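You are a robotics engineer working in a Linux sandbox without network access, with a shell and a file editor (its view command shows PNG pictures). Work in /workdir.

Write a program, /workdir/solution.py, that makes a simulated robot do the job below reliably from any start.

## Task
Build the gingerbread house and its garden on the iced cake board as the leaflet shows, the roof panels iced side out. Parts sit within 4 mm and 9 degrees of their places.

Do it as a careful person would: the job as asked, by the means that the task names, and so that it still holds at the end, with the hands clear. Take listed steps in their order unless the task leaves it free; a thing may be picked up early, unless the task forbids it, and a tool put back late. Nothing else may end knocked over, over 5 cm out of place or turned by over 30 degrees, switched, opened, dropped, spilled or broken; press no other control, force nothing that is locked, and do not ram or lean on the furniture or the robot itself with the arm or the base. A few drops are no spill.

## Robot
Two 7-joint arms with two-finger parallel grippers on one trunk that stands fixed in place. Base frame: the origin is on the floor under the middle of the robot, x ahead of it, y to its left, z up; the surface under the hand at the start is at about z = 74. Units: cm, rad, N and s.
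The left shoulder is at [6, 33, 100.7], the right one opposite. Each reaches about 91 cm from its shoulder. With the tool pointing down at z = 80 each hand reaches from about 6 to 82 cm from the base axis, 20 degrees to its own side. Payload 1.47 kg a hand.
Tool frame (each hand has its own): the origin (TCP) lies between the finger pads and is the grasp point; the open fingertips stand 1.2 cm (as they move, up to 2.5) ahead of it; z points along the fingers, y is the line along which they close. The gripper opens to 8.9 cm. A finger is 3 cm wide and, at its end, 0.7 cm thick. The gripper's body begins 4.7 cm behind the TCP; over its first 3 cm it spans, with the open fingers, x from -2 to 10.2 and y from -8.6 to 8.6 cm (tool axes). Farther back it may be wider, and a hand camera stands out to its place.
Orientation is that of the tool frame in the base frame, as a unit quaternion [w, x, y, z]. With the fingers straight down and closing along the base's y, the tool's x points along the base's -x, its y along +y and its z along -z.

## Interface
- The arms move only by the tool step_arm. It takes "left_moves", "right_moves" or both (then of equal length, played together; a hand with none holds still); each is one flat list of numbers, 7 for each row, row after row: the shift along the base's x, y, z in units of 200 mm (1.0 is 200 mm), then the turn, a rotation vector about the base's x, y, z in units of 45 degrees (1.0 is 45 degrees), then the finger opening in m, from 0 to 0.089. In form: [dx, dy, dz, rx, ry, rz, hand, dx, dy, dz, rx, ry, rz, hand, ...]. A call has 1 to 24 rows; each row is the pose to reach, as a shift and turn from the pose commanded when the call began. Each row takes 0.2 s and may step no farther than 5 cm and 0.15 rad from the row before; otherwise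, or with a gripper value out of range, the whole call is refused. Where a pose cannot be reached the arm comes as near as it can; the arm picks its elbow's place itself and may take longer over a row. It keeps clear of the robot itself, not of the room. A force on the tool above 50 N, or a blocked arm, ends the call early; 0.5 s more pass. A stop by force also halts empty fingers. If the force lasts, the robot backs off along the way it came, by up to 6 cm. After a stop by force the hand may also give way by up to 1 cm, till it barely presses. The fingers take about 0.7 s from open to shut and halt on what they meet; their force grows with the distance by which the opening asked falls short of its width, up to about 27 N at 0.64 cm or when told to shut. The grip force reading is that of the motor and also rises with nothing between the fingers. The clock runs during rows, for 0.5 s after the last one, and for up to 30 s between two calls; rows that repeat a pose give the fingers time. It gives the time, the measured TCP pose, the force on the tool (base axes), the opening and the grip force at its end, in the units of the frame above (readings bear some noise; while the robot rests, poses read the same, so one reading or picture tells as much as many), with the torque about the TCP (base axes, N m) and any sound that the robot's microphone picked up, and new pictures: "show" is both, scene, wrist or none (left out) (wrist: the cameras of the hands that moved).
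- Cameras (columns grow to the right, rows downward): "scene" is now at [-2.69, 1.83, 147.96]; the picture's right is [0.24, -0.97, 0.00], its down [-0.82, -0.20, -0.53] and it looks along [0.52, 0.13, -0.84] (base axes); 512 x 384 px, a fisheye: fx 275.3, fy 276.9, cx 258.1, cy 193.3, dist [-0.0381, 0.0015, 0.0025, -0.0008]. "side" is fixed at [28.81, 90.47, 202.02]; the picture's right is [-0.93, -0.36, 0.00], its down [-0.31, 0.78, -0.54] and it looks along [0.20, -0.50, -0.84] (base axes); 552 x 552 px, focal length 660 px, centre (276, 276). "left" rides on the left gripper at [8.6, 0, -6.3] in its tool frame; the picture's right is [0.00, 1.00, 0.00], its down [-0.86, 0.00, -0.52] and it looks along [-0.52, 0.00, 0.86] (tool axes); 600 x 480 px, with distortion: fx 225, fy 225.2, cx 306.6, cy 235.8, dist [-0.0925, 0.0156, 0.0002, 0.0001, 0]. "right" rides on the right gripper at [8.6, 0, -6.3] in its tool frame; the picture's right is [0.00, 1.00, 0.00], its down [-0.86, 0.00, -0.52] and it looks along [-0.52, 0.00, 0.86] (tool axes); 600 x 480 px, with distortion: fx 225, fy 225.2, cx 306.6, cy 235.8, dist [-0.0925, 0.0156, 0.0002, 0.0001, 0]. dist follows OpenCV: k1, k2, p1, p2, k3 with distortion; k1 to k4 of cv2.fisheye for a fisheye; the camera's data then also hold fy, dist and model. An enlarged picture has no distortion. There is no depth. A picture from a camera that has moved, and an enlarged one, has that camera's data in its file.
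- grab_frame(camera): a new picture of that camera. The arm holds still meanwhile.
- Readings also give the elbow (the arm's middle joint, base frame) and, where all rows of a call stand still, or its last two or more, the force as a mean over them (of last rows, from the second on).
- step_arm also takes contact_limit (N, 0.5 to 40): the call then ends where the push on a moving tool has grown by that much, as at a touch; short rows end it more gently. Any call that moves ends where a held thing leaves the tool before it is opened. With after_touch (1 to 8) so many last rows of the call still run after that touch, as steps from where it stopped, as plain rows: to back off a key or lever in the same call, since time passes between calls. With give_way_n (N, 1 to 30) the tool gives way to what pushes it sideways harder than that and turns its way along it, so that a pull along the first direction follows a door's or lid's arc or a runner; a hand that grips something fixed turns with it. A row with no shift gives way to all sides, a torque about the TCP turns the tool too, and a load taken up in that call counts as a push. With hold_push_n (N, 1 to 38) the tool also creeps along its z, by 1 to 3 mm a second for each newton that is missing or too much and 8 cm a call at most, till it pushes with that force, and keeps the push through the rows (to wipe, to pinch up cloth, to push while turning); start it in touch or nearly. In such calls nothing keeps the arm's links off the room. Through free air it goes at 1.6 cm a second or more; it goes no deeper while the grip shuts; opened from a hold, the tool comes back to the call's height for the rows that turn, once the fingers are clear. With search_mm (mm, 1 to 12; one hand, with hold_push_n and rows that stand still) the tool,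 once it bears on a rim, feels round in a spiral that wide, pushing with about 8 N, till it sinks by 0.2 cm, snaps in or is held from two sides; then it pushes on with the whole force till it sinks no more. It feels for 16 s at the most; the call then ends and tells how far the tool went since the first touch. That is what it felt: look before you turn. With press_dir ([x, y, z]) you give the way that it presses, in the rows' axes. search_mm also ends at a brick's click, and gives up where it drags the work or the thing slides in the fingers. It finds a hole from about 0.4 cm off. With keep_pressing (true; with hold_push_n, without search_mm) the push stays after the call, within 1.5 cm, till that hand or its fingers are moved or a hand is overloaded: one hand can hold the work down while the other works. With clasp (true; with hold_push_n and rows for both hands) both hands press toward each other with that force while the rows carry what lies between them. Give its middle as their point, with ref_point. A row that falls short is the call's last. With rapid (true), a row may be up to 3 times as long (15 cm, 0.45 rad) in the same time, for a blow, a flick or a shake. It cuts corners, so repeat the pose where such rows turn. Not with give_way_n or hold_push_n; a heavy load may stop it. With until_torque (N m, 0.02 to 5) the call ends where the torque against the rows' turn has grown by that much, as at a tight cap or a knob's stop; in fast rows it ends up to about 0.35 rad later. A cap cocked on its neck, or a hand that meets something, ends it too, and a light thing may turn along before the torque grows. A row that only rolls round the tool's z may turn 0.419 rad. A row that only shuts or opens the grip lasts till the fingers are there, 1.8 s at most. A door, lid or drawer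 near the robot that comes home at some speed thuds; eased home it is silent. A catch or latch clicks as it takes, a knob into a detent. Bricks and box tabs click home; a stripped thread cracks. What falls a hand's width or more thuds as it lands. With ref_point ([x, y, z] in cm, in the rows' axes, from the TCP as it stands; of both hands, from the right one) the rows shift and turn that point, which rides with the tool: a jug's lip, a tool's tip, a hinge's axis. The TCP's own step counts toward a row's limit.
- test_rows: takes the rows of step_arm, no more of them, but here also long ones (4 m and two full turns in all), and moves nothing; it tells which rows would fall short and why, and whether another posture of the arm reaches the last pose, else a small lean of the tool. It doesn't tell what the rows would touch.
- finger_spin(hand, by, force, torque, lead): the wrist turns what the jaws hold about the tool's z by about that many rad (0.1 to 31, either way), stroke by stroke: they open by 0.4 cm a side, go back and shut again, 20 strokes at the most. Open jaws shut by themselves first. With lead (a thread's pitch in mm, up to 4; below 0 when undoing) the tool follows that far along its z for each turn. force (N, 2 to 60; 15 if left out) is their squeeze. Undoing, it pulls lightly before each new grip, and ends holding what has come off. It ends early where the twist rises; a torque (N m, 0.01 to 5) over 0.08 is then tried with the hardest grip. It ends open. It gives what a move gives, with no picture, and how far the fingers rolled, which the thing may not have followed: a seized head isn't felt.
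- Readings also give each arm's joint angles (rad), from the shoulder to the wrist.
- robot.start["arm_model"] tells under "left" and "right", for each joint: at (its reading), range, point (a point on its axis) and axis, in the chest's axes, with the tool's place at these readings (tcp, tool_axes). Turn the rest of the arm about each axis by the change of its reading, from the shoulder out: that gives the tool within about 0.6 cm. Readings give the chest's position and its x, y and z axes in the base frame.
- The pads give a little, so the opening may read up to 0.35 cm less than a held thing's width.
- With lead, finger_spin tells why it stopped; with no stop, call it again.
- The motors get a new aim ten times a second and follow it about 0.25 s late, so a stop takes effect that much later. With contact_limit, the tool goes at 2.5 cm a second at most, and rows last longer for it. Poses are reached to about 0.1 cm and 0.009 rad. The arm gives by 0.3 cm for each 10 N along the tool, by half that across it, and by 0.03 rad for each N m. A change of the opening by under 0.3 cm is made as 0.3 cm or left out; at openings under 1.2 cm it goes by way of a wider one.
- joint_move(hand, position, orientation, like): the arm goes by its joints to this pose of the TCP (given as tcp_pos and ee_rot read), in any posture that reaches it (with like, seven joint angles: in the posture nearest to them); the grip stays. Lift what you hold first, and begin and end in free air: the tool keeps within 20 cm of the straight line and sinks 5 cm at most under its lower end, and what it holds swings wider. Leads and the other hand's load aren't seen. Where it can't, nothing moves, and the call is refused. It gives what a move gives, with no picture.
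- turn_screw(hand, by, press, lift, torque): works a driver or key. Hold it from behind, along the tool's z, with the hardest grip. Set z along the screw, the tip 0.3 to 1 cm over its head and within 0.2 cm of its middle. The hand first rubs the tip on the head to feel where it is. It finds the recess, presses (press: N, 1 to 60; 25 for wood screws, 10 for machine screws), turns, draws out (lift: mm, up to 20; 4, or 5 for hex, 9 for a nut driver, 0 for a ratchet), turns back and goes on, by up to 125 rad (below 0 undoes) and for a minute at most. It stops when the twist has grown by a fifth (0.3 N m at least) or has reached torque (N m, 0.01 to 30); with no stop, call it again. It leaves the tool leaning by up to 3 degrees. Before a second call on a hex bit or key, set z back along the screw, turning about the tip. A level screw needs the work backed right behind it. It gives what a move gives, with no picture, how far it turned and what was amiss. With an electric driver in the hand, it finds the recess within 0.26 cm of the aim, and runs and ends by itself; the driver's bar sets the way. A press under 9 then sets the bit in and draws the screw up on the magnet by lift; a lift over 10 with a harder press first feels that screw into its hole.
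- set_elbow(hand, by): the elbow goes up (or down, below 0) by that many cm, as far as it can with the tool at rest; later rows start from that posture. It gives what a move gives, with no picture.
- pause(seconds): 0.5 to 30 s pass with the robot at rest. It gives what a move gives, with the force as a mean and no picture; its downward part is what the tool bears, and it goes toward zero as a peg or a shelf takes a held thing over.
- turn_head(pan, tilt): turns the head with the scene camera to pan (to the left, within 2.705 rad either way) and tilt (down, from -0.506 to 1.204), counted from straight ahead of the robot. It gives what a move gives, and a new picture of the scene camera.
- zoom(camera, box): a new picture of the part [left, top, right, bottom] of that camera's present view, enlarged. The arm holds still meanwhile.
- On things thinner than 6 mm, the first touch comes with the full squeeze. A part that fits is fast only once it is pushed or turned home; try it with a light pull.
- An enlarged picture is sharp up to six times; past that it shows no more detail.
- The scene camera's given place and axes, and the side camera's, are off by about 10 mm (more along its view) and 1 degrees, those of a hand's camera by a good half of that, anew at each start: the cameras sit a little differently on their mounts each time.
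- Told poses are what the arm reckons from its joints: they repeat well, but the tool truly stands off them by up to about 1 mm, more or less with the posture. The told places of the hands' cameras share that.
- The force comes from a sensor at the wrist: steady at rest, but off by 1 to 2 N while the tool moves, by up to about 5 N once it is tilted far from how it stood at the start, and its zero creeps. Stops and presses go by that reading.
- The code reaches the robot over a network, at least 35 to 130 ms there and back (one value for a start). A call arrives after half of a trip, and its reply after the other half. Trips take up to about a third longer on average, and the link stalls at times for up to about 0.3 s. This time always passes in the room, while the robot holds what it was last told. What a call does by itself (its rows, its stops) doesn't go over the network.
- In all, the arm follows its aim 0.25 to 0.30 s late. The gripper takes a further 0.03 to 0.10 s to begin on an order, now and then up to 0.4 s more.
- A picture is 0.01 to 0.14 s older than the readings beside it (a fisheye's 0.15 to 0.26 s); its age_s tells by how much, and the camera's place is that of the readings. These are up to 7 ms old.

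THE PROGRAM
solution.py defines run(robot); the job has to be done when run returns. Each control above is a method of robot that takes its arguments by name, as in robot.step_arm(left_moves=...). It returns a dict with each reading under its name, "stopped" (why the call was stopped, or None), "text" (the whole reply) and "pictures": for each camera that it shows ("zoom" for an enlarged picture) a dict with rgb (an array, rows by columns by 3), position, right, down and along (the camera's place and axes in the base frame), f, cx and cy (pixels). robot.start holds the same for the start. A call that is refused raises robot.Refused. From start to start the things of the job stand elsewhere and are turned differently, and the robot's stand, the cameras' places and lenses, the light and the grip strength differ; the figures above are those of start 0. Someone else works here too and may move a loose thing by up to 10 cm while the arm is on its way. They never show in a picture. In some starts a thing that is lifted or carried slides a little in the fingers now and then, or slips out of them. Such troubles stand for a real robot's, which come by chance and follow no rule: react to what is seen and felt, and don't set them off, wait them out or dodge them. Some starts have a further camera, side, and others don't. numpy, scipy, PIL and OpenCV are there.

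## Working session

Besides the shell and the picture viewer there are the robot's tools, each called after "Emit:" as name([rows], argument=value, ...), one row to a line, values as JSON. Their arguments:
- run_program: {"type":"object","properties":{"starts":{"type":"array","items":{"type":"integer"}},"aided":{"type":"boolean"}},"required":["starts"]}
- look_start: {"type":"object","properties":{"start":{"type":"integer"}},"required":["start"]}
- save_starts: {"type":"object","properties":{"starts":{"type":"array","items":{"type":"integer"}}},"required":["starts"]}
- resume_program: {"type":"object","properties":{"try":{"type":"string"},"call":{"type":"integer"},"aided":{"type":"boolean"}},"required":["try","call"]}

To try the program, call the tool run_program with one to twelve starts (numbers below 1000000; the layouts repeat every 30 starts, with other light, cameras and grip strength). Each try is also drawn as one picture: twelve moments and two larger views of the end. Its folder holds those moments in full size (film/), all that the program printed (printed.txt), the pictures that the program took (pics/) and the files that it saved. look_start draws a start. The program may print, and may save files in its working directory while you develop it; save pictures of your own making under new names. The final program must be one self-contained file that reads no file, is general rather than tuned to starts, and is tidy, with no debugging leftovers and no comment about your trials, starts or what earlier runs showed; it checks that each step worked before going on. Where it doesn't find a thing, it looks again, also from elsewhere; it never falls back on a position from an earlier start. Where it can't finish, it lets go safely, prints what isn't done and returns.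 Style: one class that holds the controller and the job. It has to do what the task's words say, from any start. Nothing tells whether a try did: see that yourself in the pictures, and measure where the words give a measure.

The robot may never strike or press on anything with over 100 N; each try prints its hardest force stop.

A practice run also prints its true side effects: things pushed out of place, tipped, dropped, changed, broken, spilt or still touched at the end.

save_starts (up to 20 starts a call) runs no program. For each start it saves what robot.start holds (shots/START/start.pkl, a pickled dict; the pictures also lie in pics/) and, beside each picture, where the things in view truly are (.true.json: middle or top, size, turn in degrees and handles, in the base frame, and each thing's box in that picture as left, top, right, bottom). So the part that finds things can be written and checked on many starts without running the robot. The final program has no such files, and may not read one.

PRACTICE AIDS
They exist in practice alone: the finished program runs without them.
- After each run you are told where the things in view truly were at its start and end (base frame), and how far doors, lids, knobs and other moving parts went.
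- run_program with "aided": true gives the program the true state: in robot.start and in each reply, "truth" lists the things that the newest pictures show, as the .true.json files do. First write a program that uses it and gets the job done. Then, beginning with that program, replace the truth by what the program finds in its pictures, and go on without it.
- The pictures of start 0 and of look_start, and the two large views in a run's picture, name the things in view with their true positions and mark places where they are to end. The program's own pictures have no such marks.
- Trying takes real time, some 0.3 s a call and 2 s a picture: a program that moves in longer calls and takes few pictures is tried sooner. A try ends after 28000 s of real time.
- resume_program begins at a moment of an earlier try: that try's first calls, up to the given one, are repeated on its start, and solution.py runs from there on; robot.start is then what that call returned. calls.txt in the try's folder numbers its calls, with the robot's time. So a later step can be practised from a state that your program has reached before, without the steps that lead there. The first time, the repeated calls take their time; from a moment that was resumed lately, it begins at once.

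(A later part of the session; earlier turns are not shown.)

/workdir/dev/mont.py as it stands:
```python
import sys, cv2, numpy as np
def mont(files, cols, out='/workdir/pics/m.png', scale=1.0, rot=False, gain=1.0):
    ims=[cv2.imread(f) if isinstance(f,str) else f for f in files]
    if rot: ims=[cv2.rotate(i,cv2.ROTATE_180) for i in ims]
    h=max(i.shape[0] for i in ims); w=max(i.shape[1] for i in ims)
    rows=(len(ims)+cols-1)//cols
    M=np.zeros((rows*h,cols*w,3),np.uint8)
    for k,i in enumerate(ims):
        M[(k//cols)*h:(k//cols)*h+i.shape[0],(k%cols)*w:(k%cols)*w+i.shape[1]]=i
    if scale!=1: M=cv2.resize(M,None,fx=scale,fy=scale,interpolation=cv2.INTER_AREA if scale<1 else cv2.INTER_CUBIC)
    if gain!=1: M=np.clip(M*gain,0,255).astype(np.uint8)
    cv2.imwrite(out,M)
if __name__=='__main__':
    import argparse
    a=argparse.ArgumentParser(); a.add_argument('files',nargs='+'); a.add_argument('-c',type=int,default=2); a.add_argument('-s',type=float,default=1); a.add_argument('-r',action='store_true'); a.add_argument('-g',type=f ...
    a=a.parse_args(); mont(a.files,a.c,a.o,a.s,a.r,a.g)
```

```bash
cd /workdir; cat src/k_loose.py src/l_handle.py
```

```text
    # ------------------------------------------------------------ finding loose parts

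    def rest_poses(self, point):
        """How a gumdrop may rest with its middle at a point, each way with the slack that is left to it."""
        standing = frame(*point[:2], self.floor_at(point))
        lying = [standing @ frame(z=0.85, yaw=yaw, pitch=93) @ frame(z=-0.8) for yaw in range(0, 360, 45)]
        return [(standing, (1, 1, 0, 0, 0, 0))] + [(pose, (0, 1, 1, 30, 0, 0)) for pose in lying]

    def recognise(self, gumdrop, view, point):
        """Fits a gumdrop to a close picture: standing, lying or, failing that, leaning on something."""
        results = []
        for free in (False, True):
            for pose, slack in self.rest_poses(point):
                gumdrop.on, gumdrop.local = None, pose
                support = self.fit(gumdrop, [view], (0.5, 0.5, 0.5, 25, 25, 0) if free else slack, 0.45)
                results.append((support - 0.1 * free, gumdrop.local))
                if support > 0.93:
                    break
            support, pose = max(results, key=lambda result: result[0])
            if support > 0.75:
                break
        self.attach(gumdrop, self.carrier_at(point), pose)
        if support < 0.5:
            self.lose(gumdrop)
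        return support >= 0.5

    def examine_gumdrop(self, hand, gumdrop, point):
        for slants in ((30, 40, 50, 60), (0, 10)):
            bearings = heading(hand.shoulder - point) + np.array([0, 60, -60, 120, -120, 180])
            pose = next(self.vantages(hand, point, 14, slants, bearings), None)
            if pose is not None:
                view = self.look_from(hand, pose, point, 5)
                if self.carrier_at(point) is self.board:
                    self.track(self.board, wide := self.snap(hand))
                    view.camera = wide.camera
                if any(self.recognise(gumdrop, view, seen) for seen in self.blobs(view, gumdrop)[:2]):
                    return True
        return False

    def agreement(self, part, clues, poses):
        """For many poses of a part, how well it lies on its colour and covers the unexplained patches."""
        total = 0
        for clue in clues:
            seen = np.float32(self.eye(clue.view) @ poses)
            points = np.float32(part.cloud) @ seen[:, :3, :3].mT + seen[:, None, :3, 3]
            pixels = np.float32(project(clue.view, points))
            hidden = ~inside(clue.view, pixels) | (sample(clue.near, pixels, cv2.INTER_NEAREST) * (points[..., 2] - 0.8) > 1)
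            total += np.where(hidden, 0.7, sample(clue.colour, pixels)).mean(1) / len(clues)
            squares = (dot(pixels, pixels)[..., None] - 2 * pixels @ clue.spots.T).min(1) + dot(clue.spots, clue.spots)
            apart = np.sqrt(np.abs(squares)) * points[..., 2].mean(1, keepdims=True) / clue.view.f
            total += clue.weight * np.mean(1 / (1 + (apart / (0.3 + part.size / 16)) ** 4), axis=1)
        return total - np.maximum(TABLE - (poses[:, 2, :3] @ part.cloud.T).min(1) - poses[:, 2, 3], 0)

    def climb(self, part, clues, poses):
        """Betters each of some poses by random steps that grow finer. Gives them with the best first."""
        middle = frame(*part.cloud.mean(0))
        for step in np.geomspace(1, 0.1, 18):
            steps = self.chance.normal(0, step * np.repeat([part.size / 16, 14], 3), (len(poses), 10, 6))
            steps[:, 0] = 0
            tried = poses[:, None] @ middle @ nudge(steps) @ inv(middle)
            merits = self.agreement(part, clues, tried.reshape(-1, 4, 4)).reshape(len(poses), -1)
            poses = tried[np.arange(len(poses)), merits.argmax(1)]
        return poses[np.argsort(-merits.max(1))]

    def clues(self, part, views):
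        """For each picture that shows an unexplained patch of a part's colour, what it tells of the part."""
        clues = []
        for view in views:
            every, fresh, near = self.stains(view, part)
            count, labels, stats, _ = cv2.connectedComponentsWithStats(cv2.morphologyEx(fresh, cv2.MORPH_OPEN, disc(1)))
            if count > 1:
                areas = stats[1:, cv2.CC_STAT_AREA]
                spots = np.argwhere(np.isin(labels, 1 + np.flatnonzero(areas > areas.max() / 4)))[:, ::-1]
                clues.append(Record(view=view, near=np.float32(near), colour=cv2.GaussianBlur(np.float32(every), (0, 0), 2),
                                    spots=np.float32(self.chance.choice(spots, 40)), weight=len(spots) ** 0.5))
        total = sum(clue.weight for clue in clues)
        for clue in clues:
            clue.weight /= total
        return clues

    def locate(self, part, views, point, guess):
        """Finds a panel or the stick, in whatever attitude, from several pictures of a point."""
        clues = self.clues(part, views)
        if len(clues) < 2:
            return False
        middle = frame(*part.cloud.mean(0))
        spread = self.chance.normal(0, (2, 2, 3, 90, 90, 90), (1500, 6))
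        poses = shifted(nudge(spread), point + (0, 0, 2)) @ inv(middle)
        poses = self.climb(part, clues, poses[np.argsort(-self.agreement(part, clues, poses))[:20]])
        poses = self.climb(part, clues, np.array([poses[0] @ middle @ frame(pitch=pitch) @ inv(middle)
                                                  for pitch in range(0, 360, 20)]))
        starts = []
        for pose in poses:
            if len(starts) < 3 and all(angle_between(pose[:3, 2], other[:3, 2]) > 30 for other in starts):
                starts.append(pose)
        results = []
        for start in starts + [guess] * (guess is not None):
            part.local = start
            support = self.fit(part, views, (0.6, 0.6, 0.6, 8, 8, 8), 0.6)
            merit = self.agreement(part, clues, part.local[None])[0]
            log("   located", round(merit, 2), round(support, 2), pose_text(part.local))
            results.append((merit + support / 2, part.local))
        merit, pose = max(results, key=lambda result: result[0])
        if part.name == "candy stick":
            pose = frame(*pose[:3, 3], heading(pose[:3, 0]), -np.degrees(np.arcsin(pose[2, 0])))
        elif part.name == "roof panel" and pose[2, 2] < 0:
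            pose = pose @ middle @ frame(pitch=180) @ inv(middle)
        self.attach(part, self.carrier_at(apply(pose, middle[:3, 3])), pose)
        if merit < 1.7:
            self.lose(part)
        return merit >= 1.7

    def examine_panel(self, hand, part, point, guess):
        views = []
        for bearing in heading(hand.shoulder - point) + np.array([-100, 0, 100]):
            pose = next(self.vantages(hand, point + (0, 0, 2), 12 + part.size, (25, 40, 10), bearing + np.array([0, 30, -30])), None)
            if pose is not None:
                views.append(self.look_from(hand, pose, point + (0, 0, 2), 3 + 0.7 * part.size))
        return self.locate(part, views, point, guess)

    def examine(self, part, point, guess=None):
        """Takes a close look at a place. Tells whether the part is there."""
        for hand in self.free_hands(point):
            part.near, hand.gap = point, 6.0
            if self.examine_gumdrop(hand, part, point) if part.soft else self.examine_panel(hand, part, point, guess):
                return True
            if self.busy is hand:
                break
        return False

    def wide_views(self, near):
        """Pictures of the whole table, one by one, beginning above a point."""
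        spots = grid((42, 68), (-45, -15, 15, 45), (TABLE,))
        for spot in [np.clip(near, spots.min(0), spots.max(0)), *sorted(spots, key=lambda spot: norm(spot - near))]:
            for hand in self.free_hands(spot):
                if hand.side * spot[1] > -8:
                    hand.gap = 8.9
                    yield self.overview(hand, *spot[:2])
                    break

    def find(self, part):
        """Finds how a loose part lies: where it was last seen, or else anywhere on the table."""
        guess = None if part.local is None else self.pose(part)
        self.lose(part)
        if guess is not None and self.examine(part, part.near, guess):
            return
        near = self.plates[2].local[:3, 3] if part.near is None else part.near
        for view in self.wide_views(near):
            if any(self.examine(part, point) for point in self.blobs(view, part)[:2]):
                return
        part.near = near
        raise Trouble(f"the {part.name} is not to be found")

    def misplacement(self, part):
        """How far a part's middle is from where it belongs, and by how much the part is turned."""
        miss = inv(self.board.local @ part.place) @ self.pose(part)
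        middle = np.zeros(3) if part.soft else part.cloud.mean(0)
        lengthwise, upward = np.degrees(np.arccos(np.clip([abs(miss[0, 0]), miss[2, 2]], -1, 1)))
        angle = upward if part.soft else lengthwise if part.name == "candy stick" else max(lengthwise, upward)
        return norm(apply(miss, middle) - middle), angle

    def seated(self, part):
        distance, angle = self.misplacement(part)
        log("   misplacement", round(distance, 2), round(angle, 1))
        return distance < (0.2 if part.soft else 0.36) and angle < 6

    # ------------------------------------------------------------ taking parts and setting them down

    def squeeze(self, hand, part, width):
        """Shuts the fingers, on a gumdrop only lightly. Tells whether the part is between them."""
        if hand.gap > width + 0.9:
            self.grip(hand, width + 0.6)
        if not part.soft:
            return -0.4 < self.grip(hand, 0) - width < 0.2 + 0.1 * width
        for gap in width - np.array([0.15, 0.19, 0.23, 0.27]):
            self.grip(hand, gap)
            if self.grip_force(hand) > 2.2 and self.opening(hand) > gap + 0.04:
                return True
            self.grip(hand, gap + 0.4)
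        return False

    def close_on(self, hand, part, grasp, width):
        """Lowers the open fingers over a part, shuts them and lifts it a little."""
        pose, gap = self.pose(part) @ grasp, hand.gap
        self.servo(hand, backed(pose, max(0, self.tool(hand)[2, 3] - pose[2, 3] - 2.5)), 0.08)
        self.feel(hand, pose, 4 if part.loose else 6, 0.35)
        if norm((self.tool(hand) - pose)[:3, 3]) < 0.25 and self.squeeze(hand, part, width):
            seen = inv(self.tool(hand)) @ self.pose(part)
            part.on, part.local = hand, inv(grasp)
            part.local[[0, 2], 3] = seen[[0, 2], 3]
            log("   gripped", hand.gap, self.opening(hand), self.grip_force(hand))
            self.lift(hand, 2, stride=0.8)
            return
        log("   missed", six_of(inv(pose) @ self.tool(hand)), self.opening(hand), self.grip_force(hand))
        self.grip(hand, gap)
        self.glide(hand, backed(self.tool(hand), 5), stride=1.5)
        part.loose = True
        raise Trouble(f"the {part.name} did not come between the fingers")

    def pick(self, part, plan):
        """Looks once more from above a part, and takes it."""
        hand = plan.hand
        hand.gap = plan.gap
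        self.travel(hand, self.within_reach(hand, backed(self.pose(part) @ plan.grasp, 7)), rest=2)
        if not part.loose:
            view = self.confirm(part.rack, hand)
        else:
            view = self.snap(hand, np.vstack([self.extent(part) + 1.5 * way for way in grid((-1, 1), (-1, 1), (0,))]))
        if part.soft:
            self.fit(part, [view], (0.5, 0.5, 0, 0, 0, 0) if self.pose(part)[2, 2] > 0.7 else (0, 0.5, 0.5, 10, 0, 0), 0.5)
        elif part.name == "candy stick":
            self.fit(part, [view], (0.2, 0.2 if part.loose else 0.05, 0, 0, 0, 0.3), 0.3)
        elif part.loose:
            flat = abs(self.pose(part)[2, 1]) > 0.7
            self.fit(part, [view], (0.2, 0, 0.2, 0, 1, 0) if flat else (0.1, 0.2, 0, 0, 0, 1), 0.3)
        log("   coverage", round(self.coverage(view, part), 2), self.compare(part))
        if self.coverage(view, part) < 0.3:
            self.lose(part)
            raise Trouble(f"the {part.name} is not where it was")
        self.close_on(hand, part, plan.grasp, plan.width)

    def let_go(self, hand, gap):
        self.grip(hand, gap)
        self.glide(hand, self.tool(hand) @ frame(z=-3.5), stride=0.6)
        self.lift(hand, 3.5, rest=2)

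    def ferry(self, part, avoid=None):
        """Brings a loose part to a free and handy spot of the table, and stands it up there if it can."""
        handy = np.array([45.0, self.middle(part)[1] / 2 if part.soft else 15 * part.rack.hand.side, TABLE])
        spots = self.free_spots(handy, max(5, part.size / 2 + 1), avoid, part)[:160:4]
        plan = self.plan_gumdrop(part, spots, 0.1, (0, 15, 30)) if part.soft else self.plan_turning(part, spots)
        if part.soft and plan.cost == np.inf:
            plan = self.plan_gumdrop(part, spots, 0.1, ())
        if plan.cost == np.inf:
            raise OutOfReach(f"no way to take the {part.name}")
        log("   ferry", round(plan.cost, 1), plan.hand.name, plan.gap, pose_text(plan.grasp), pose_text(plan.place))
        hand = plan.hand
        self.pick(part, plan)
        goal = plan.place @ inv(part.local)
        self.travel(hand, self.within_reach(hand, raised(goal, 4)), rest=2)
        self.feel(hand, raised(goal, -0.05 if part.soft else -0.2), 3, 0.15)
        log("   set down", self.tool(hand)[2, 3] - goal[2, 3], self.compare(part))
        self.attach(part, None, plan.rest)
        self.let_go(hand, plan.gap)

    def stand(self, hand, part):
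        """Stands the held part upright on a free spot of the table close by, and opens the fingers."""
        grasp, relief = inv(part.local), self.relief()
        spots = (frame(*point, heading(self.pose(part)[:3, 0]) + yaw) @ frame(z=-part.bodies[0][0].verts[:, 2].min())
                 for point in self.free_spots(self.tool(hand)[:3, 3], part.size / 2 + 2) for yaw in (0, 90, -90))
        spot = next((spot for spot in spots if self.strain(hand, raised(spot @ grasp, 5)) < 1.5
                     and self.crowding(hand, raised(spot @ grasp, 0.1), 2.0, relief) <= 1), None)
        if spot is None:
            raise Trouble(f"no room to stand the {part.name}")
        self.travel(hand, self.within_reach(hand, raised(spot @ grasp, 4.5)), rest=2)
        self.feel(hand, raised(spot @ grasp, -0.3), 3, 0.15)
        log("   stood at", self.tool(hand)[2, 3] - (spot @ grasp)[2, 3], self.compare(part))
        self.attach(part, None, level(self.pose(part), spot[2, 3]))
        part.loose = True
        self.grip(hand, min(self.opening(hand) + 1.15, 8.9))

    def release(self):
        """Puts down whatever the hands hold: upright on a free spot, or else right below."""
        for hand in self.hands:
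            part = self.load(hand)
            if part is not None:
                with contextlib.suppress(Trouble):
                    self.stand(hand, part)
                if self.held(part):
                    self.feel(hand, raised(self.tool(hand), TABLE - self.tool(hand)[2, 3]), 3, 0.4)
                    self.lose(part)
                self.let_go(hand, max(hand.gap, min(self.opening(hand) + 0.4, 8.9)))

    def regrip(self, hand, part):
        """Takes a panel anew that may have slid in the fingers."""
        grasp = inv(part.local)
        self.stand(hand, part)
        turn, lean = 180 * round(heading(-grasp[:3, 0]) / 180), np.degrees(np.arcsin(-grasp[2, 0]))
        self.close_on(hand, part, hand_pose(0, 0, part.grip, turn, lean), part.width)

    def check_icing(self, hand, part):
        """Looks at a face of a standing roof panel, and notes which way round the panel stands."""
        face = apply(self.pose(part), grid(np.arange(-4, 4.1, 0.1), (0,), np.arange(4.5, 7.5, 0.1)))
        hand.gap = 3.0
        for side in (-1, 1):
            normal = side * self.pose(part)[:3, 1]
            bearings = heading(normal) + np.array([0, 25, -25])
            pose = next(self.vantages(hand, face.mean(0) + 0.9 * normal, 18, (35, 45, 55), bearings), None)
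            if pose is not None:
                view = self.look_from(hand, pose, face.mean(0), 8)
                brown = sample(np.float32(self.coloured(view, "brown")),
                               project(view, apply(self.eye(view), face + normal * THICK / 2))).mean()
                log("   icing", side, brown, view.n)
                if brown < 0.5:
                    break
                if (brown < 0.88) != (side < 0):
                    part.local = part.local @ frame(yaw=180)
                return
        if not part.loose:
            self.inspect(part.rack, hand)
        part.loose = True
        raise Trouble("the roof panel's faces are not to be seen")

    def sink(self, hand, part, goal):
        """Lowers the held part into its place, feeling for it on a rim. Tells whether it may be let go."""
        def left_over():
            return self.tool(hand)[2, 3] - goal[2, 3]

        if not self.feel(hand, raised(goal, part.entry + 0.4), 5, 0.35):
            self.servo(hand, raised(goal, part.entry + 0.4))
            self.feel(hand, raised(goal, -0.1), 3 if part.soft else 7, 0.14)
        log("   sank", six_of(inv(goal) @ self.tool(hand)), round(left_over(), 2), self.state[hand.name + "_contact_force"], self.compare(part))
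        if part.soft or part.name == "candy stick":
            return True
        if part.entry == RAIL and RAIL / 2 - 0.05 < left_over() < RAIL + 0.2:
            self.play(hand, np.eye(4), [np.eye(4)] * 4, hold_push_n=3, search_mm=5, press_dir=[0, 0, -1])
            log("   searched", six_of(inv(goal) @ self.tool(hand)), round(left_over(), 2), self.state[hand.name + "_contact_force"], self.compare(part))
        return left_over() < (0.28 if part.entry <= HOOK else 1.0)

    def verify(self, part, views):
        """Whether pictures of the board show a part in its place. If not, the part counts as loose."""
        self.attach(part, self.board, self.board.local @ part.place)
        support = self.fit(part, views, (0.3, 0.3, 0.1, 5, 5, 0) if part.soft else (0.4, 0.4, 0.2, 3, 3, 3), 0.5)
        coverage = max(self.coverage(view, part) for view in views)
        log("   verify", part.name, round(support, 2), round(coverage, 2), self.compare(part))
        part.loose = coverage < 0.3 or support > 0.4 and not self.seated(part)
        if not part.loose:
            part.local = part.place
        return not part.loose

    def put(self, hand, part, place):
        """Sets the held part into its place on the board and lets go, unless it does not go in."""
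        def goal():
            return self.board.local @ place @ inv(part.local)

        hover = max(7, part.entry + 3.5)
        self.travel(hand, self.within_reach(hand, raised(goal(), hover)), rest=2)
        log("   hover", self.opening(hand), self.grip_force(hand), self.compare(part))
        self.confirm(self.board, hand)
        if part.soft:
            self.fit(part, [self.snap(hand, self.extent(part))], (0.1, 0.1, 0.05, 3, 3, 0), 0.3)
        if not self.sink(hand, part, goal()):
            self.glide(hand, self.within_reach(hand, raised(goal(), hover)), stride=1.0)
            self.regrip(hand, part)
            raise Trouble(f"the {part.name} did not go into its place")
        self.attach(part, self.board, self.board.local @ part.place)
        part.loose = True
        self.let_go(hand, part.width + {"roof panel": 0.6, "candy stick": 0.5}.get(part.name, 1.0))
        view = self.confirm(self.board, hand)
        if part.soft:
            view, wide = self.snap(hand, self.extent(part)), view
            view.camera = wide.camera
        if not self.verify(part, [view]):
            raise Trouble(f"the {part.name} does not sit in its place")

    def fetch(self, part):
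        """Takes a part so that it can go into its place, by way of the table if need be.

        Tells whether it is held; it is left alone if it turns out to sit in its place.
        """
        for _ in range(4):
            if part.loose:
                self.find(part)
                if self.seated(part):
                    part.loose = False
                    return False
            plan = self.plan_placing(part)
            if plan.cost < np.inf and part.name == "roof panel":
                self.check_icing(plan.hand, part)
                plan = self.plan_placing(part)
            if plan.cost < np.inf:
                log("   plan", round(plan.cost, 1), plan.hand.name, pose_text(self.pose(part)), pose_text(plan.grasp))
                self.pick(part, plan)
                return True
            if not part.loose:
                break
            self.ferry(part)
        raise OutOfReach(f"no way to bring the {part.name} to its place")

    def install(self, part):
        """Brings a part to its place."""
        if self.held(part) and self.opening(part.on) > part.width + 1:
            self.release()
        if self.held(part) or self.fetch(part):
            hand = part.on
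            cost, place = self.choose_place(hand, part, inv(part.local), self.relief())
            if cost == np.inf:
                raise OutOfReach(f"no way to place the {part.name}")
            self.put(hand, part, place)
```

```bash
cd /workdir; cat src/m_job.py src/z_dev.py; cat dev/off.py
```

```text
    # ------------------------------------------------------------ the whole job

    def persist(self, step, *arguments):
        """Does a step, and begins it anew after a trouble."""
        trouble = None
        for _ in range(8):
            try:
                if isinstance(trouble, OutOfReach) and step != self.arrange:
                    self.arrange()
                return step(*arguments)
            except (Trouble, self.robot.Refused) as error:
                trouble = error
                log("TROUBLE", trouble); self.mark("trouble")
        raise Trouble(str(trouble))

    def review(self):
        """Looks the board over from several sides, and reopens the steps that no longer hold."""
        point = apply(self.board.local, (0, 0, ICING + 3))
        hand, views = self.free_hands(point)[0], []
        hand.gap = 8.9
        for bearing in heading(self.board.local[:3, 1]) + np.array([180, 60, -60]):
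            pose = next(self.vantages(hand, point, 24, (35, 20, 50), bearing + np.array([0, 25, -25])), None)
            if pose is not None and self.track(self.board, view := self.look_from(hand, pose, point, 17)):
                views.append(Record(view=view, board=self.board.local))
        if not views:
            raise Trouble("the board is not to be seen")
        for seen in views:
            seen.view.camera = self.board.local @ inv(seen.board) @ seen.view.camera
        for part in self.parts:
            if part.done and not self.verify(part, [seen.view for seen in views]):
                part.done = False

    def finish(self, part):
        """Installs a part, unless that would mean pulling it out from under another."""
        if any(other.done and other.name == CARRIES.get(part.name) for other in self.parts):
            self.find(part)
            if not self.seated(part):
                raise Trouble(f"the {part.name} has shifted under the parts on it")
        else:
            self.install(part)
        self.attach(part, self.board, self.board.local @ part.place)
        part.done, part.loose = True, False

    def work(self):
        self.persist(self.survey)
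        self.mark("surveyed")
        self.persist(self.arrange)
        self.mark("arranged")
        self.build()

    def build(self):
        for _ in range(3):
            for part in self.parts:
                if not part.done:
                    self.persist(self.finish, part)
                    self.mark("put " + part.name)
            self.persist(self.put_back)
            self.mark("back")
            self.persist(self.review)
            if all(part.done for part in self.parts):
                return

    def run(self):
        """Does the job, takes the hands away, and tells what is left undone."""
        for step in (self.work, self.release, self.put_back, self.withdraw):
            try:
                step()
            except (Trouble, self.robot.Refused) as trouble:
                print(f"Gave up: {trouble}.")
        undone = [part.name for part in self.parts if not part.done]
        print(f"Not done: {', '.join(undone)}." if undone else "The house and its garden are built.")


def run(robot):
    Builder(robot).run()


# ======== development harness ========
import pickle, time, os, traceback, json
np.set_printoptions(suppress=True, linewidth=200, precision=2)
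LOG = open('log.txt', 'w')
def log(*a):
    print(*a, file=LOG, flush=True)
class Counting:
    def __init__(s, robot, n=0): s.robot = robot; s.n = n; s.start = robot.start; s.Refused = robot.Refused; s.t = 0
    def __getattr__(s, name):
        def call(**k):
            r = getattr(s.robot, name)(**k); s.n += 1; s.t = r.get('t', s.t)
            if r.get('stopped'): log(f'   #{s.n} stopped:', r['stopped'][:90])
            for line in r.get('text', '').split('\n'):
                if any(w in line.lower() for w in ('sound', 'heard', 'microphone', 'short', 'slid')): log(f'   #{s.n} text:', line[:200])
            return r
        return call
def overlay(b, v, k=1):
    bodies, near, owner = b.draw(v); im = cv2.resize(v.rgb[:, :, ::-1], None, fx=k, fy=k, interpolation=cv2.INTER_CUBIC)
    for i, body in enumerate(bodies):
        pts, out = outline_points(v, body.shape, body.pose, 4); c = apply(body.pose, pts); px = project(v, c)
        if not len(px): continue
        ok = inside(v, px) & (sample(owner, px - 1.5 * out, cv2.INTER_NEAREST) == i) & (1 / np.maximum(sample(near, px - 1.5 * out, cv2.INTER_NEAREST), 1e-6) > c[:, 2] - 1.5)
        q = np.rint((px[ok] + 0.5) * k - 0.5).astype(int); im[q[:, 1], q[:, 0]] = (0, 255, 255) if body.thing is None else (255, 0, 255) if body.colour in ('rail', 'green', 'icing') else (0, 255, 0)
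    return im[::-1, ::-1].copy()
def pose_text(P):
    return f'{P[:3,3]} ypr {Rotation.from_matrix(P[:3,:3]).as_euler("ZYX",degrees=True)}'
class Dev(Builder):
    def new_view(self, hand, picture):
        v = super().new_view(hand, picture); v.rgb = picture['rgb']; v.n = getattr(self.robot, 'n', 0)
        if hasattr(self.robot, 'n'):
            pickle.dump(dict(picture=picture, hand=hand.name, world=self.dump()), open(f'v{v.n:04d}.pkl', 'wb'))
        return v
    def dump(self):
        d = {k: v for k, v in self.__dict__.items() if k not in ('robot', 'views')}
        d['state'] = {k: v for k, v in self.state.items() if k not in ('pictures', 'text', 'arm_model')}
        import zlib
        return zlib.compress(pickle.dumps(d), 1)
    def restore(self, blob):
        import zlib
        self.__dict__.update(pickle.loads(zlib.decompress(blob)))
        for t in self.parts:
            t.__dict__.update(vars(KINDS[t.name]))
            if not hasattr(t, 'loose'): t.loose = t.soft and not t.done; t.near = None
        if not hasattr(self, 'chance'):
            self.chance = np.random.default_rng(0); self.drawn = [(p, p.home) for p in self.drawn]
    def compare(self, thing):
        T = self.state.get('truth')
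        if not T or 'gumdrop' in thing.name or 'rack' in thing.name or thing.local is None: return ''
        V = np.vstack([sh.verts for sh, _ in thing.bodies]); P = self.pose(thing); c = apply(P, (V.min(0) + V.max(0)) / 2)
        t = min((t for t in T if thing.name in t['name']), key=lambda t: norm(t['centre'] - c), default=None)
        if t is None: return ''
        return f"true-belief {(t['centre'] - c) @ P[:3, :3]} yaw {(t['yaw'] - heading(P[:3, 0]) + 90) % 180 - 90:.1f} tilt {t['tilt']}"
    def servo(self, hand, goal, within=0.05):
        n = self.robot.n; super().servo(hand, goal, within); log(f'   servo {self.robot.n - n}x', six_of(inv(goal) @ self.tool(hand)))
    def reconcile(self, hand, sightings):
        w = super().reconcile(hand, sightings); log('   mount', hand.name, len(sightings), hand.mount, round(w, 1), self.compare(self.board)); return w
    def mark(self, name):
        open(f'c{self.robot.n:04d}.pkl', 'wb').write(self.dump())
        log(f'== #{self.robot.n} t={self.robot.t:.0f} cpu={time.process_time():.0f} real={time.time()-T0:.0f} {name}')
    def fit(self, thing, views, slack, reach):
        before = thing.local; s = super().fit(thing, views, slack, reach)
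        if not getattr(self, 'quiet', 0): log(f'   fit {thing.name} v{[v.n for v in views]} reach {reach} support {s:.2f} moved {six_of(inv(before) @ thing.local)}', self.compare(thing))
        if hasattr(self.robot, 'n'): cv2.imwrite(f'v{views[-1].n:04d}.jpg', overlay(self, views[-1]))
        return s
T0 = time.time()
def run(robot):
    b = Dev.__new__(Dev) if RESUME else Dev(Counting(robot))
    if RESUME:
        state = robot.start; b.robot = Counting(robot)
        base = f'/workdir/runs/{RESUME[0]}/%s{RESUME[1]:04d}.pkl'
        b.restore(open(base % 'c', 'rb').read() if os.path.exists(base % 'c') else pickle.load(open(base % 'v', 'rb'))['world']); b.robot.n = RESUME[1]
        if 'left_tcp_pos' in state: b.state = state
    try:
        script(b)
    except Exception:
        log(traceback.format_exc()); print(traceback.format_exc()[-300:])
    b.mark('end')
import pickle,glob,sys,os,time,json,zlib,types
_src=''.join(open(f).read() for f in sorted(glob.glob('/workdir/src/[a-y]_*.py')))+open('/workdir/src/z_dev.py').read().replace("LOG = open('log.txt', 'w')","import sys; LOG=sys.stdout")
open('/workdir/dev/_all.py','w').write(_src); exec(compile(_src,'/workdir/dev/_all.py','exec'))
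from mont import mont
_st=pickle.load(open('/workdir/shots/0/start.pkl','rb'))
def rundir(r): return glob.glob(f'/workdir/runs/{r}*')[0]
def world(r,n):
    b=Dev(Record(start=_st)); b.restore(open(f'{rundir(r)}/c{n:04d}.pkl','rb').read()); return b
def seen(r,n,b=None):
    d=pickle.load(open(f'{rundir(r)}/v{n:04d}.pkl','rb'))
    if b is None: b=Dev(Record(start=_st)); b.restore(d['world'])
    keep=b.state; b.state=pickle.loads(zlib.decompress(d['world']))['state']
    v=b.new_view(getattr(b,d['hand']),d['picture']); v.n=n; v.state=b.state; b.state=keep
    return b,v
def builder(s): return Dev(Record(start=pickle.load(open(f'/workdir/shots/{s}/start.pkl','rb'))))
```

```bash
cd /workdir/runs; for s in 30 33 6 37 31 35 38 39; do echo "--- $s"; grep -E 'TROUBLE|layout|ferry|== .*end|Traceback' 025_start$s/log.txt | cut -c1-170 | head -24; done; cat ../dev/mont.py
```

```text
--- 30
   layout [('garden rack', array([ -7.5, -10.5,   0. ])), ('board', array([-3., -9.,  0.]))]
   ferry 0.1 right 3.0 [-0.15 -0.15  2.74] ypr [  45.   -6. -180.] [ 38. -17.  74.] ypr [60. -0. -0.]
TROUBLE the yellow gumdrop has slipped out of the fingers
   layout [('garden rack', array([ -7.5, -10.5,   0. ])), ('board', array([-3., -9.,  0.]))]
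   ferry 5.2 right 3.0 [ 0.   -0.7   3.02] ypr [  90.  -30. -180.] [ 38. -15.  74.] ypr [30. -0.  0.]
TROUBLE the yellow gumdrop does not sit in its place
   ferry 3.3 left 3.0 [-2.42 -0.07  0.46] ypr [-38.87  46.23 -46.37] [42.  32.3 74.9] ypr [ -90.     87.   -179.91]
   ferry 0.1 left 3.0 [-1.85  0.16 -0.12] ypr [-120.65  -72.95  -58.95] [61.51 23.5  74.9 ] ypr [ 150.     87.   -164.59]
   ferry 4.7 left 3.0 [-1.96 -0.    1.9 ] ypr [   0.14  -87.   -180.  ] [68.   25.35 74.45] ypr [-90.16  30.    -0.08]
TROUBLE the red gumdrop does not sit in its place
   ferry 3.3 left 3.0 [-2.42 -0.08  0.46] ypr [-41.75  43.79 -50.43] [46.53 23.46 74.9 ] ypr [  45.     87.   -176.15]
TROUBLE the red gumdrop does not sit in its place
TROUBLE no way to place the man
   layout []
== #715 t=1671 cpu=191 real=2865 end
--- 33
   layout [('garden rack', array([ 0., -9.,  0.])), ('board', array([-21., -15.,   0.])), ('house rack', array([-6. , -1.5,  0. ]))]
   ferry 0.0 right 3.0 [-0.   0.   2.6] ypr [ 75.   0. 180.] [34. 25. 74.] ypr [90.  0.  0.]
TROUBLE the yellow gumdrop has slipped out of the fingers
   layout [('garden rack', array([ 0., -9.,  0.])), ('board', array([-21., -15.,   0.])), ('house rack', array([-6. , -1.5,  0. ]))]
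   ferry 0.0 right 3.0 [ 0.  -0.   2.6] ypr [  45.    0. -180.] [36. 21. 74.] ypr [-90.  -0.  -0.]
TROUBLE the tree top has slipped out of the fingers
   ferry 5.5 left 3.0 [-2.04  0.06  1.6 ] ypr [  -1.74  -80.44 -180.  ] [58.   25.35 74.45] ypr [-87.99  29.98   1.  ]
TROUBLE the red gumdrop has slipped out of the fingers
   ferry 1.0 right 3.0 [-1.83  0.56 -0.57] ypr [70.84 62.91 71.3 ] [ 36.53 -14.55  74.9 ] ypr [  45.    87.  -175.6]
   ferry 5.0 left 3.0 [-1.96 -0.01  1.9 ] ypr [   0.24  -86.99 -180.  ] [ 28.3  -26.82  74.45] ypr [-150.28   30.     -0.14]
TROUBLE the fence has slipped out of the fingers
TROUBLE the fence did not come between the fingers
== #730 t=1695 cpu=179 real=2848 end
--- 6
   layout [('board', array([-16.5,   0. ,   0. ])), ('house rack', array([-13.5,  -1.5,   0. ])), ('garden rack', array([-6.,  0.,  0.]))]
TROUBLE the red gumdrop does not sit in its place
TROUBLE the fence did not go into its place
== #571 t=1310 cpu=140 real=2258 end
--- 37
   layout [('garden rack', array([-9., -6.,  0.])), ('board', array([-18. ,  -7.5,   0. ]))]
TROUBLE the gable did not go into its place
TROUBLE no way to bring the roof panel to its place
   layout [('board', array([-1.5,  0. ,  0. ]))]
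TROUBLE the fence did not go into its place
== #604 t=1466 cpu=141 real=2630 end
--- 31
   layout [('garden rack', array([ -6., -12.,   0.])), ('board', array([-21., -12.,   0.])), ('house rack', array([-7.5, -3. ,  0. ]))]
   ferry 0.0 right 3.0 [-0.   0.   2.6] ypr [ 45.  -0. 180.] [38. -9. 74.] ypr [15.  0.  0.]
   ferry 0.1 right 3.0 [-0.21 -0.    2.74] ypr [  -0.   -6. -180.] [ 36. -17.  74.] ypr [-75.   0.  -0.]
TROUBLE no way to take the orange gumdrop
   layout [('garden rack', array([ -6., -12.,   0.])), ('board', array([-21., -12.,   0.])), ('house rack', array([-7.5, -3. ,  0. ]))]
TROUBLE no way to take the orange gumdrop
   layout [('garden rack', array([ -6., -12.,   0.])), ('board', array([-21., -12.,   0.])), ('house rack', array([-7.5, -3. ,  0. ]))]
TROUBLE no way to take the orange gumdrop
   layout [('garden rack', array([ -6., -12.,   0.])), ('board', array([-21., -12.,   0.])), ('house rack', array([-7.5, -3. ,  0. ]))]
TROUBLE no way to take the orange gumdrop
   layout [('garden rack', array([ -6., -12.,   0.])), ('board', array([-21., -12.,   0.])), ('house rack', array([-7.5, -3. ,  0. ]))]
TROUBLE no way to take the orange gumdrop
   layout [('garden rack', array([ -6., -12.,   0.])), ('board', array([-21., -12.,   0.])), ('house rack', array([-7.5, -3. ,  0. ]))]
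TROUBLE no way to take the orange gumdrop
   layout [('garden rack', array([ -6., -12.,   0.])), ('board', array([-21., -12.,   0.])), ('house rack', array([-7.5, -3. ,  0. ]))]
TROUBLE no way to take the orange gumdrop
   layout [('garden rack', array([ -6., -12.,   0.])), ('board', array([-21., -12.,   0.])), ('house rack', array([-7.5, -3. ,  0. ]))]
TROUBLE no way to take the orange gumdrop
== #101 t=335 cpu=119 real=480 end
--- 35
   layout [('garden rack', array([-6., -6.,  0.])), ('board', array([-3. , -4.5,  0. ])), ('house rack', array([-7.5, -6. ,  0. ]))]
TROUBLE no way to bring the wall to its place
   layout []
TROUBLE no way to bring the wall to its place
   layout []
TROUBLE no way to bring the wall to its place
   layout []
TROUBLE no way to bring the wall to its place
   layout []
TROUBLE no way to bring the wall to its place
   layout []
TROUBLE no way to bring the wall to its place
   layout []
TROUBLE no way to bring the wall to its place
   layout []
TROUBLE no way to bring the wall to its place
== #121 t=346 cpu=73 real=488 end
--- 38
   layout [('garden rack', array([-6., -6.,  0.])), ('board', array([-12. ,  -7.5,   0. ])), ('house rack', array([-7.5,  0. ,  0. ]))]
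   ferry 5.2 right 3.0 [-2.06 -0.02  1.58] ypr [  0.46 -80.96 180.  ] [28.3  24.83 74.45] ypr [149.47  30.    -0.26]
TROUBLE the candy stick does not sit in its place
TROUBLE the candy stick is not to be found
TROUBLE the candy stick is not to be found
TROUBLE the candy stick is not to be found
TROUBLE the candy stick is not to be found
TROUBLE the candy stick is not to be found
TROUBLE the candy stick is not to be found
TROUBLE the candy stick is not to be found
== #447 t=1114 cpu=123 real=1684 end
--- 39
   layout [('board', array([-10.5,   1.5,   0. ])), ('house rack', array([-9. , -1.5,  0. ])), ('garden rack', array([-7.5,  0. ,  0. ]))]
TROUBLE the candy stick is not to be found
TROUBLE the candy stick is not to be found
TROUBLE the candy stick is not to be found
TROUBLE the candy stick is not to be found
TROUBLE the candy stick is not to be found
TROUBLE the candy stick is not to be found
TROUBLE the candy stick is not to be found
TROUBLE the candy stick is not to be found
== #717 t=1623 cpu=180 real=2844 end
import sys, cv2, numpy as np
def mont(files, cols, out='/workdir/pics/m.png', scale=1.0, rot=False, gain=1.0):
    ims=[cv2.imread(f) if isinstance(f,str) else f for f in files]
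    if rot: ims=[cv2.rotate(i,cv2.ROTATE_180) for i in ims]
    h=max(i.shape[0] for i in ims); w=max(i.shape[1] for i in ims)
    rows=(len(ims)+cols-1)//cols
    M=np.zeros((rows*h,cols*w,3),np.uint8)
    for k,i in enumerate(ims):
        M[(k//cols)*h:(k//cols)*h+i.shape[0],(k%cols)*w:(k%cols)*w+i.shape[1]]=i
    if scale!=1: M=cv2.resize(M,None,fx=scale,fy=scale,interpolation=cv2.INTER_AREA if scale<1 else cv2.INTER_CUBIC)
    if gain!=1: M=np.clip(M*gain,0,255).astype(np.uint8)
    cv2.imwrite(out,M)
if __name__=='__main__':
    import argparse
    a=argparse.ArgumentParser(); a.add_argument('files',nargs='+'); a.add_argument('-c',type=int,default=2); a.add_argument('-s',type=float,default=1); a.add_argument('-r',action='store_true'); a.add_argument('-g',type=float,default=1); a.add_argument('-o',default='/workdir/pics/m.png')
    a=a.parse_args(); mont(a.files,a.c,a.o,a.s,a.r,a.g)
```

```bash
cd /workdir/runs; grep -n -B14 -A3 'TROUBLE' 025_start30/log.txt | cut -c1-190 | grep -v 'servo' | head -110
```

```text
28-   fit board v[48] reach 0.6 support 0.99 moved [ 0.06 -0.05 -0.03 -0.1  -0.15  0.02] true-belief [-0.06  0.05 -0.01] yaw 0.0 tilt 0
29-   mount right 4 [ 0.55 -0.32 -0.44 -0.23  0.42  0.25] 1.2 true-belief [-0.02  0.03 -0.04] yaw 0.0 tilt 0
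30-   fit board v[51] reach 0.6 support 0.92 moved [-0.06 -0.   -0.01 -0.11  0.14 -0.12] true-belief [ 0.03  0.03 -0.03] yaw 0.2 tilt 0
31-   mount right 5 [ 0.56 -0.32 -0.43 -0.22  0.41  0.35] 1.3 true-belief [-0.01  0.03 -0.04] yaw 0.1 tilt 0
32-   fit garden rack v[53] reach 0.6 support 0.72 moved [ 0.06 -0.76 -0.22  0.06  0.07 -0.55] 
33-== #53 t=149 cpu=33 real=212 surveyed
34-   layout [('garden rack', array([ -7.5, -10.5,   0. ])), ('board', array([-3., -9.,  0.]))]
35-   fit yellow gumdrop v[55] reach 0.45 support 1.00 moved [ 0.07  0.1  -0.   -0.   -0.   -0.  ] 
36-   ferry 0.1 right 3.0 [-0.15 -0.15  2.74] ypr [  45.   -6. -180.] [ 38. -17.  74.] ypr [60. -0. -0.]
37-   fit yellow gumdrop v[58] reach 0.5 support 1.00 moved [-0.   -0.05 -0.   -0.    0.   -0.  ] 
38-   coverage 1.0 
40-   gripped 1.56 1.68 3.3
41-   #66 stopped: stopped in row 10 (right hand): the held thing left the tool; the commanded pose is now th
42:TROUBLE the yellow gumdrop has slipped out of the fingers
43-== #67 t=186 cpu=39 real=255 trouble
44-   layout [('garden rack', array([ -7.5, -10.5,   0. ])), ('board', array([-3., -9.,  0.]))]
45-   fit garden rack v[69] reach 0.6 support 0.61 moved [-0.05  0.09 -0.03  0.63  0.34 -0.14] 
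--
234-   fit yellow gumdrop v[362] reach 0.5 support 1.00 moved [ 0.11  0.22  0.   -0.   -0.   -0.  ] 
235-   coverage 1.0 
237-   gripped 1.52 1.68 3.9
238-   hover 1.68 3.7 
239-   fit board v[377] reach 0.6 support 0.97 moved [-0.01 -0.2  -0.04 -0.08  0.04  0.29] true-belief [-0.01  0.21 -0.  ] yaw 0.3 tilt 0
240-   fit yellow gumdrop v[378] reach 0.3 support 0.96 moved [ 0.04 -0.05  0.07  5.62 -3.32  0.  ] 
242-   #384 stopped: stopped in row 7 (left hand): the force on the tool changed by as much as was asked; the c
243-   sank [-0.07  0.   -0.08 -0.02  0.22  0.03] 0.1 [-0.2, 0.0, 0.8] 
244-   fit board v[388] reach 0.6 support 0.96 moved [ 0.02  0.   -0.02 -0.01  0.04 -0.02] true-belief [-0.03  0.21 -0.02] yaw 0.4 tilt 0
245-   fit yellow gumdrop v[389] reach 0.5 support 0.96 moved [-0.02 -0.    0.06 -6.37  0.13 -0.  ] 
246-   verify yellow gumdrop 0.96 1.0 
247-   misplacement 0.07 6.4
248:TROUBLE the yellow gumdrop does not sit in its place
249-== #389 t=913 cpu=100 real=1376 trouble
250-   fit board v[394] reach 0.6 support 0.95 moved [ 0.01  0.03 -0.03  0.04  0.01 -0.06] true-belief [-0.03  0.18 -0.01] yaw 0.4 tilt 0
251-   fit yellow gumdrop v[393] reach 0.45 support 0.67 moved [-0.07 -0.08  0.    0.   -0.    0.  ] 
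--
313-   fit red gumdrop v[470] reach 0.5 support 1.00 moved [ 0.03  0.05  0.   -0.   -0.   -0.  ] 
314-   coverage 1.0 
316-   gripped 1.56 1.68 2.7
317-   hover 1.68 2.0 
318-   fit board v[481] reach 0.6 support 0.98 moved [ 0.02 -0.02 -0.01  0.03 -0.02 -0.05] true-belief [-0.03  0.21 -0.03] yaw 0.4 tilt 0
319-   fit red gumdrop v[482] reach 0.3 support 1.00 moved [ 0.04 -0.07  0.07  4.29 -0.73  0.  ] 
321-   #488 stopped: stopped in row 7 (left hand): the force on the tool changed by as much as was asked; the c
322-   sank [-0.07  0.02 -0.02 -0.1   0.31 -0.01] 0.05 [-0.3, -0.3, 1.3] 
323-   fit board v[492] reach 0.6 support 0.97 moved [ 0.02  0.02 -0.01  0.08 -0.02 -0.02] true-belief [-0.05  0.19 -0.03] yaw 0.4 tilt 0
324-   fit red gumdrop v[493] reach 0.5 support 1.00 moved [-0.03 -0.04  0.05 -8.24  0.13 -0.  ] 
325-   verify red gumdrop 1.0 1.0 
326-   misplacement 0.07 8.2
327:TROUBLE the red gumdrop does not sit in its place
328-== #493 t=1154 cpu=126 real=1820 trouble
329-   fit board v[497] reach 0.6 support 0.92 moved [-0.01 -0.02  0.    0.17 -0.09 -0.05] true-belief [-0.04  0.21 -0.05] yaw 0.4 tilt 0
330-   fit red gumdrop v[496] reach 0.45 support 0.78 moved [-0.08 -0.06  0.    0.   -0.    0.  ] 
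--
349-   fit red gumdrop v[518] reach 0.5 support 1.00 moved [-0.06 -0.01  0.    0.   -0.   -0.  ] 
350-   coverage 1.0 
352-   gripped 1.6 1.73 2.3
353-   hover 1.73 2.2 
354-   fit board v[525] reach 0.6 support 0.98 moved [-0.04  0.03 -0.04  0.04 -0.01  0.09] true-belief [-0.    0.19  0.  ] yaw 0.3 tilt 0
355-   fit red gumdrop v[526] reach 0.3 support 1.00 moved [ 0.01  0.05  0.02 -3.2   3.02  0.  ] 
357-   #531 stopped: stopped in row 7 (left hand): the force on the tool changed by as much as was asked; the c
358-   sank [-0.03  0.04  0.02 -0.07  0.34 -0.06] -0.0 [-0.3, -0.4, 1.5] 
359-   fit board v[535] reach 0.6 support 0.97 moved [ 0.04  0.02 -0.01  0.13 -0.02 -0.04] true-belief [-0.04  0.17 -0.03] yaw 0.4 tilt 0
360-   fit red gumdrop v[536] reach 0.5 support 0.97 moved [-0.03  0.05 -0.01 -6.08 -0.53 -0.  ] 
361-   verify red gumdrop 0.97 0.99 
362-   misplacement 0.06 6.1
363:TROUBLE the red gumdrop does not sit in its place
364-== #536 t=1251 cpu=140 real=2008 trouble
365-   fit board v[540] reach 0.6 support 0.93 moved [ 0.01 -0.01  0.01  0.18 -0.13 -0.06] true-belief [-0.05  0.18 -0.05] yaw 0.4 tilt 0
366-   fit red gumdrop v[539] reach 0.45 support 0.92 moved [-0.09 -0.06  0.    0.    0.    0.  ] 
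--
446-   hover 0.65 22.8 true-belief [-0.1  -0.02  0.02] yaw -0.1 tilt 1
447-   fit board v[638] reach 0.6 support 0.89 moved [-0.01 -0.04 -0.03 -0.33 -0.08  0.  ] true-belief [-0.04  0.05 -0.01] yaw 0.6 tilt 0
449-   sank [ 0.02 -0.02  0.04 -0.47 -0.18 -0.23] -0.04 [0.7, 0.2, 0.4] true-belief [-0.03 -0.04  0.07] yaw 0.3 tilt 1
450-   fit board v[646] reach 0.6 support 0.88 moved [ 0.   -0.    0.   -0.34 -0.03  0.08] true-belief [-0.04  0.06 -0.04] yaw 0.5 tilt 0
451-   fit man v[646] reach 0.5 support 0.79 moved [ 0.07  0.03 -0.02 -0.56  0.1  -0.14] true-belief [-0.06 -0.01 -0.06] yaw 0.7 tilt 0
452-   verify man 0.79 0.75 true-belief [-0.06 -0.01 -0.06] yaw 0.7 tilt 0
453-   misplacement 0.09 0.6
454-== #646 t=1496 cpu=167 real=2529 put man
455-   plan 4.2 right [ 60.83 -30.11  75.  ] ypr [-86.37   0.     0.  ] [0.  0.  5.6] ypr [ -0.   0. 180.]
456-   fit garden rack v[648] reach 0.6 support 0.97 moved [ 0.01  0.04 -0.28  0.07  0.02 -0.01] 
457-   coverage 0.91 true-belief [-0.01  0.03  0.03] yaw 0.4 tilt 0
459-   gripped 0 0.65 22.9
460:TROUBLE no way to place the man
461-== #653 t=1513 cpu=168 real=2555 trouble
462-   #656 stopped: stopped in row 17 (right hand): the force on the tool changed by as much as was asked; the
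463-   stood at 0.019945182260499905 true-belief [ 0.   -0.04  0.01] yaw 0.4 tilt 0
```

```bash
cd /workdir/runs/025_start30; python ../../dev/mont.py v0378.jpg v0389.jpg v0393.jpg v0493.jpg v0496.jpg v0536.jpg -c 3 -s 0.8; sed -n '249,312p' log.txt | cut -c1-160 | grep -v servo
```

```text
== #389 t=913 cpu=100 real=1376 trouble
   fit board v[394] reach 0.6 support 0.95 moved [ 0.01  0.03 -0.03  0.04  0.01 -0.06] true-belief [-0.03  0.18 -0.01] yaw 0.4 tilt 0
   fit yellow gumdrop v[393] reach 0.45 support 0.67 moved [-0.07 -0.08  0.    0.   -0.    0.  ] 
   fit yellow gumdrop v[393] reach 0.45 support 0.57 moved [  0.    -0.21   0.08 -22.06   0.     0.  ] 
   fit yellow gumdrop v[393] reach 0.45 support 0.71 moved [-0.   -0.03  0.07 -3.42 -0.    0.  ] 
   fit yellow gumdrop v[393] reach 0.45 support 0.50 moved [-0.    0.    0.03  9.01 -0.   -0.  ] 
   fit yellow gumdrop v[393] reach 0.45 support 0.56 moved [ 0.    0.02 -0.08 17.5   0.    0.  ] 
   fit yellow gumdrop v[393] reach 0.45 support 0.55 moved [ -0.    -0.22   0.07 -22.61   0.    -0.  ] 
   fit yellow gumdrop v[393] reach 0.45 support 0.84 moved [ 0.   -0.01  0.06  0.09  0.   -0.  ] 
   fit yellow gumdrop v[393] reach 0.45 support 0.50 moved [-0.    0.1   0.03 15.91  0.   -0.  ] 
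   fit yellow gumdrop v[393] reach 0.45 support 0.33 moved [ 0.    0.21 -0.03  5.56  0.    0.  ] 
   misplacement 1.23 93.0
   ferry 3.3 left 3.0 [-2.42 -0.07  0.46] ypr [-38.87  46.23 -46.37] [42.  32.3 74.9] ypr [ -90.     87.   -179.91]
   fit yellow gumdrop v[397] reach 0.5 support 0.91 moved [ -0.    -0.29   0.14 -28.62  -0.     0.  ] 
   coverage 0.99 
   gripped 1.6 1.75 3.0
   set down 0.015765910566926777 
   fit yellow gumdrop v[412] reach 0.45 support 1.00 moved [-0.06  0.1  -0.   -0.    0.    0.  ] 
   misplacement 24.76 0.0
   plan 4.6 left [41.99 32.98 74.  ] ypr [ 0.  0. -0.] [-0.   -0.19  3.24] ypr [ -90.   30. -180.]
   fit yellow gumdrop v[415] reach 0.5 support 1.00 moved [ 0.03  0.05  0.   -0.   -0.   -0.  ] 
   coverage 1.0 
   gripped 1.6 1.73 2.7
   hover 1.73 2.3 
   fit board v[424] reach 0.6 support 0.97 moved [-0.03 -0.02 -0.05 -0.03  0.05  0.06] true-belief [-0.    0.2   0.01] yaw 0.4 tilt 0
   fit yellow gumdrop v[425] reach 0.3 support 0.99 moved [ 0.01 -0.09  0.06  4.61 -0.52 -0.  ] 
   #430 stopped: stopped in row 7 (left hand): the force on the tool changed by as much as was asked; the c
   sank [-0.01  0.03 -0.01  0.33  0.07 -0.01] 0.01 [0.3, -0.6, 1.6] 
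   fit board v[434] reach 0.6 support 0.95 moved [ 0.    0.01 -0.04  0.06  0.1   0.03] true-belief [-0.01  0.19 -0.  ] yaw 0.3 tilt 0
   fit yellow gumdrop v[435] reach 0.5 support 0.99 moved [-0.06  0.01  0.01  2.01  0.33 -0.  ] 
   verify yellow gumdrop 0.99 0.99 
   misplacement 0.06 2.0
== #435 t=1022 cpu=114 real=1577 put yellow gumdrop
   fit red gumdrop v[437] reach 0.45 support 0.30 moved [-0.12 -0.3   0.    0.   -0.    0.  ] 
   fit red gumdrop v[437] reach 0.45 support 0.95 moved [-0.    0.22  0.05 15.41  0.    0.  ] 
   misplacement 22.87 92.9
   ferry 0.1 left 3.0 [-1.85  0.16 -0.12] ypr [-120.65  -72.95  -58.95] [61.51 23.5  74.9 ] ypr [ 150.     87.   -164.59]
   fit red gumdrop v[440] reach 0.5 support 1.00 moved [-0.   -0.04  0.03  1.55 -0.   -0.  ] 
   coverage 0.99 
   gripped 1.6 1.85 4.2
   set down -0.00691362657211414 
   fit red gumdrop v[453] reach 0.45 support 0.56 moved [ 0.05  0.16  0.   -0.   -0.    0.  ] 
   fit red gumdrop v[453] reach 0.45 support 0.55 moved [-0.    0.15  0.06 21.03 -0.   -0.  ] 
   fit red gumdrop v[453] reach 0.45 support 0.38 moved [-0.    0.03  0.15 -6.62 -0.    0.  ] 
   fit red gumdrop v[453] reach 0.45 support 0.56 moved [  0.    -0.25   0.08 -20.98   0.     0.  ] 
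   fit red gumdrop v[453] reach 0.45 support 0.55 moved [ 0.   -0.01  0.01 -1.04 -0.   -0.  ] 
   fit red gumdrop v[453] reach 0.45 support 0.34 moved [-0.   -0.01  0.02  3.85  0.    0.  ] 
   fit red gumdrop v[453] reach 0.45 support 0.40 moved [ 0.    0.06 -0.02 15.7   0.    0.  ] 
   fit red gumdrop v[453] reach 0.45 support 0.68 moved [  0.    -0.29   0.15 -28.21  -0.    -0.  ] 
   fit red gumdrop v[453] reach 0.45 support 1.00 moved [ 0.    0.02  0.09  2.59 -0.   -0.  ] 
   misplacement 19.8 93.0
   ferry 4.7 left 3.0 [-1.96 -0.    1.9 ] ypr [   0.14  -87.   -180.  ] [68.   25.35 74.45] ypr [-90.16  30.    -0.08]
   fit red gumdrop v[455] reach 0.5 support 1.00 moved [ 0.    0.02  0.04 -0.73 -0.    0.  ] 
   coverage 0.98 
   gripped 1.6 1.73 2.9
   set down 0.010020677836450886 
   fit red gumdrop v[468] reach 0.45 support 1.00 moved [ 0.07  0.1  -0.    0.   -0.   -0.  ] 
   misplacement 26.32 0.0
   plan 4.6 left [67.98 25.91 74.  ] ypr [-0. -0.  0.] [-0.05 -0.19  3.24] ypr [-105.   30.  180.]
```

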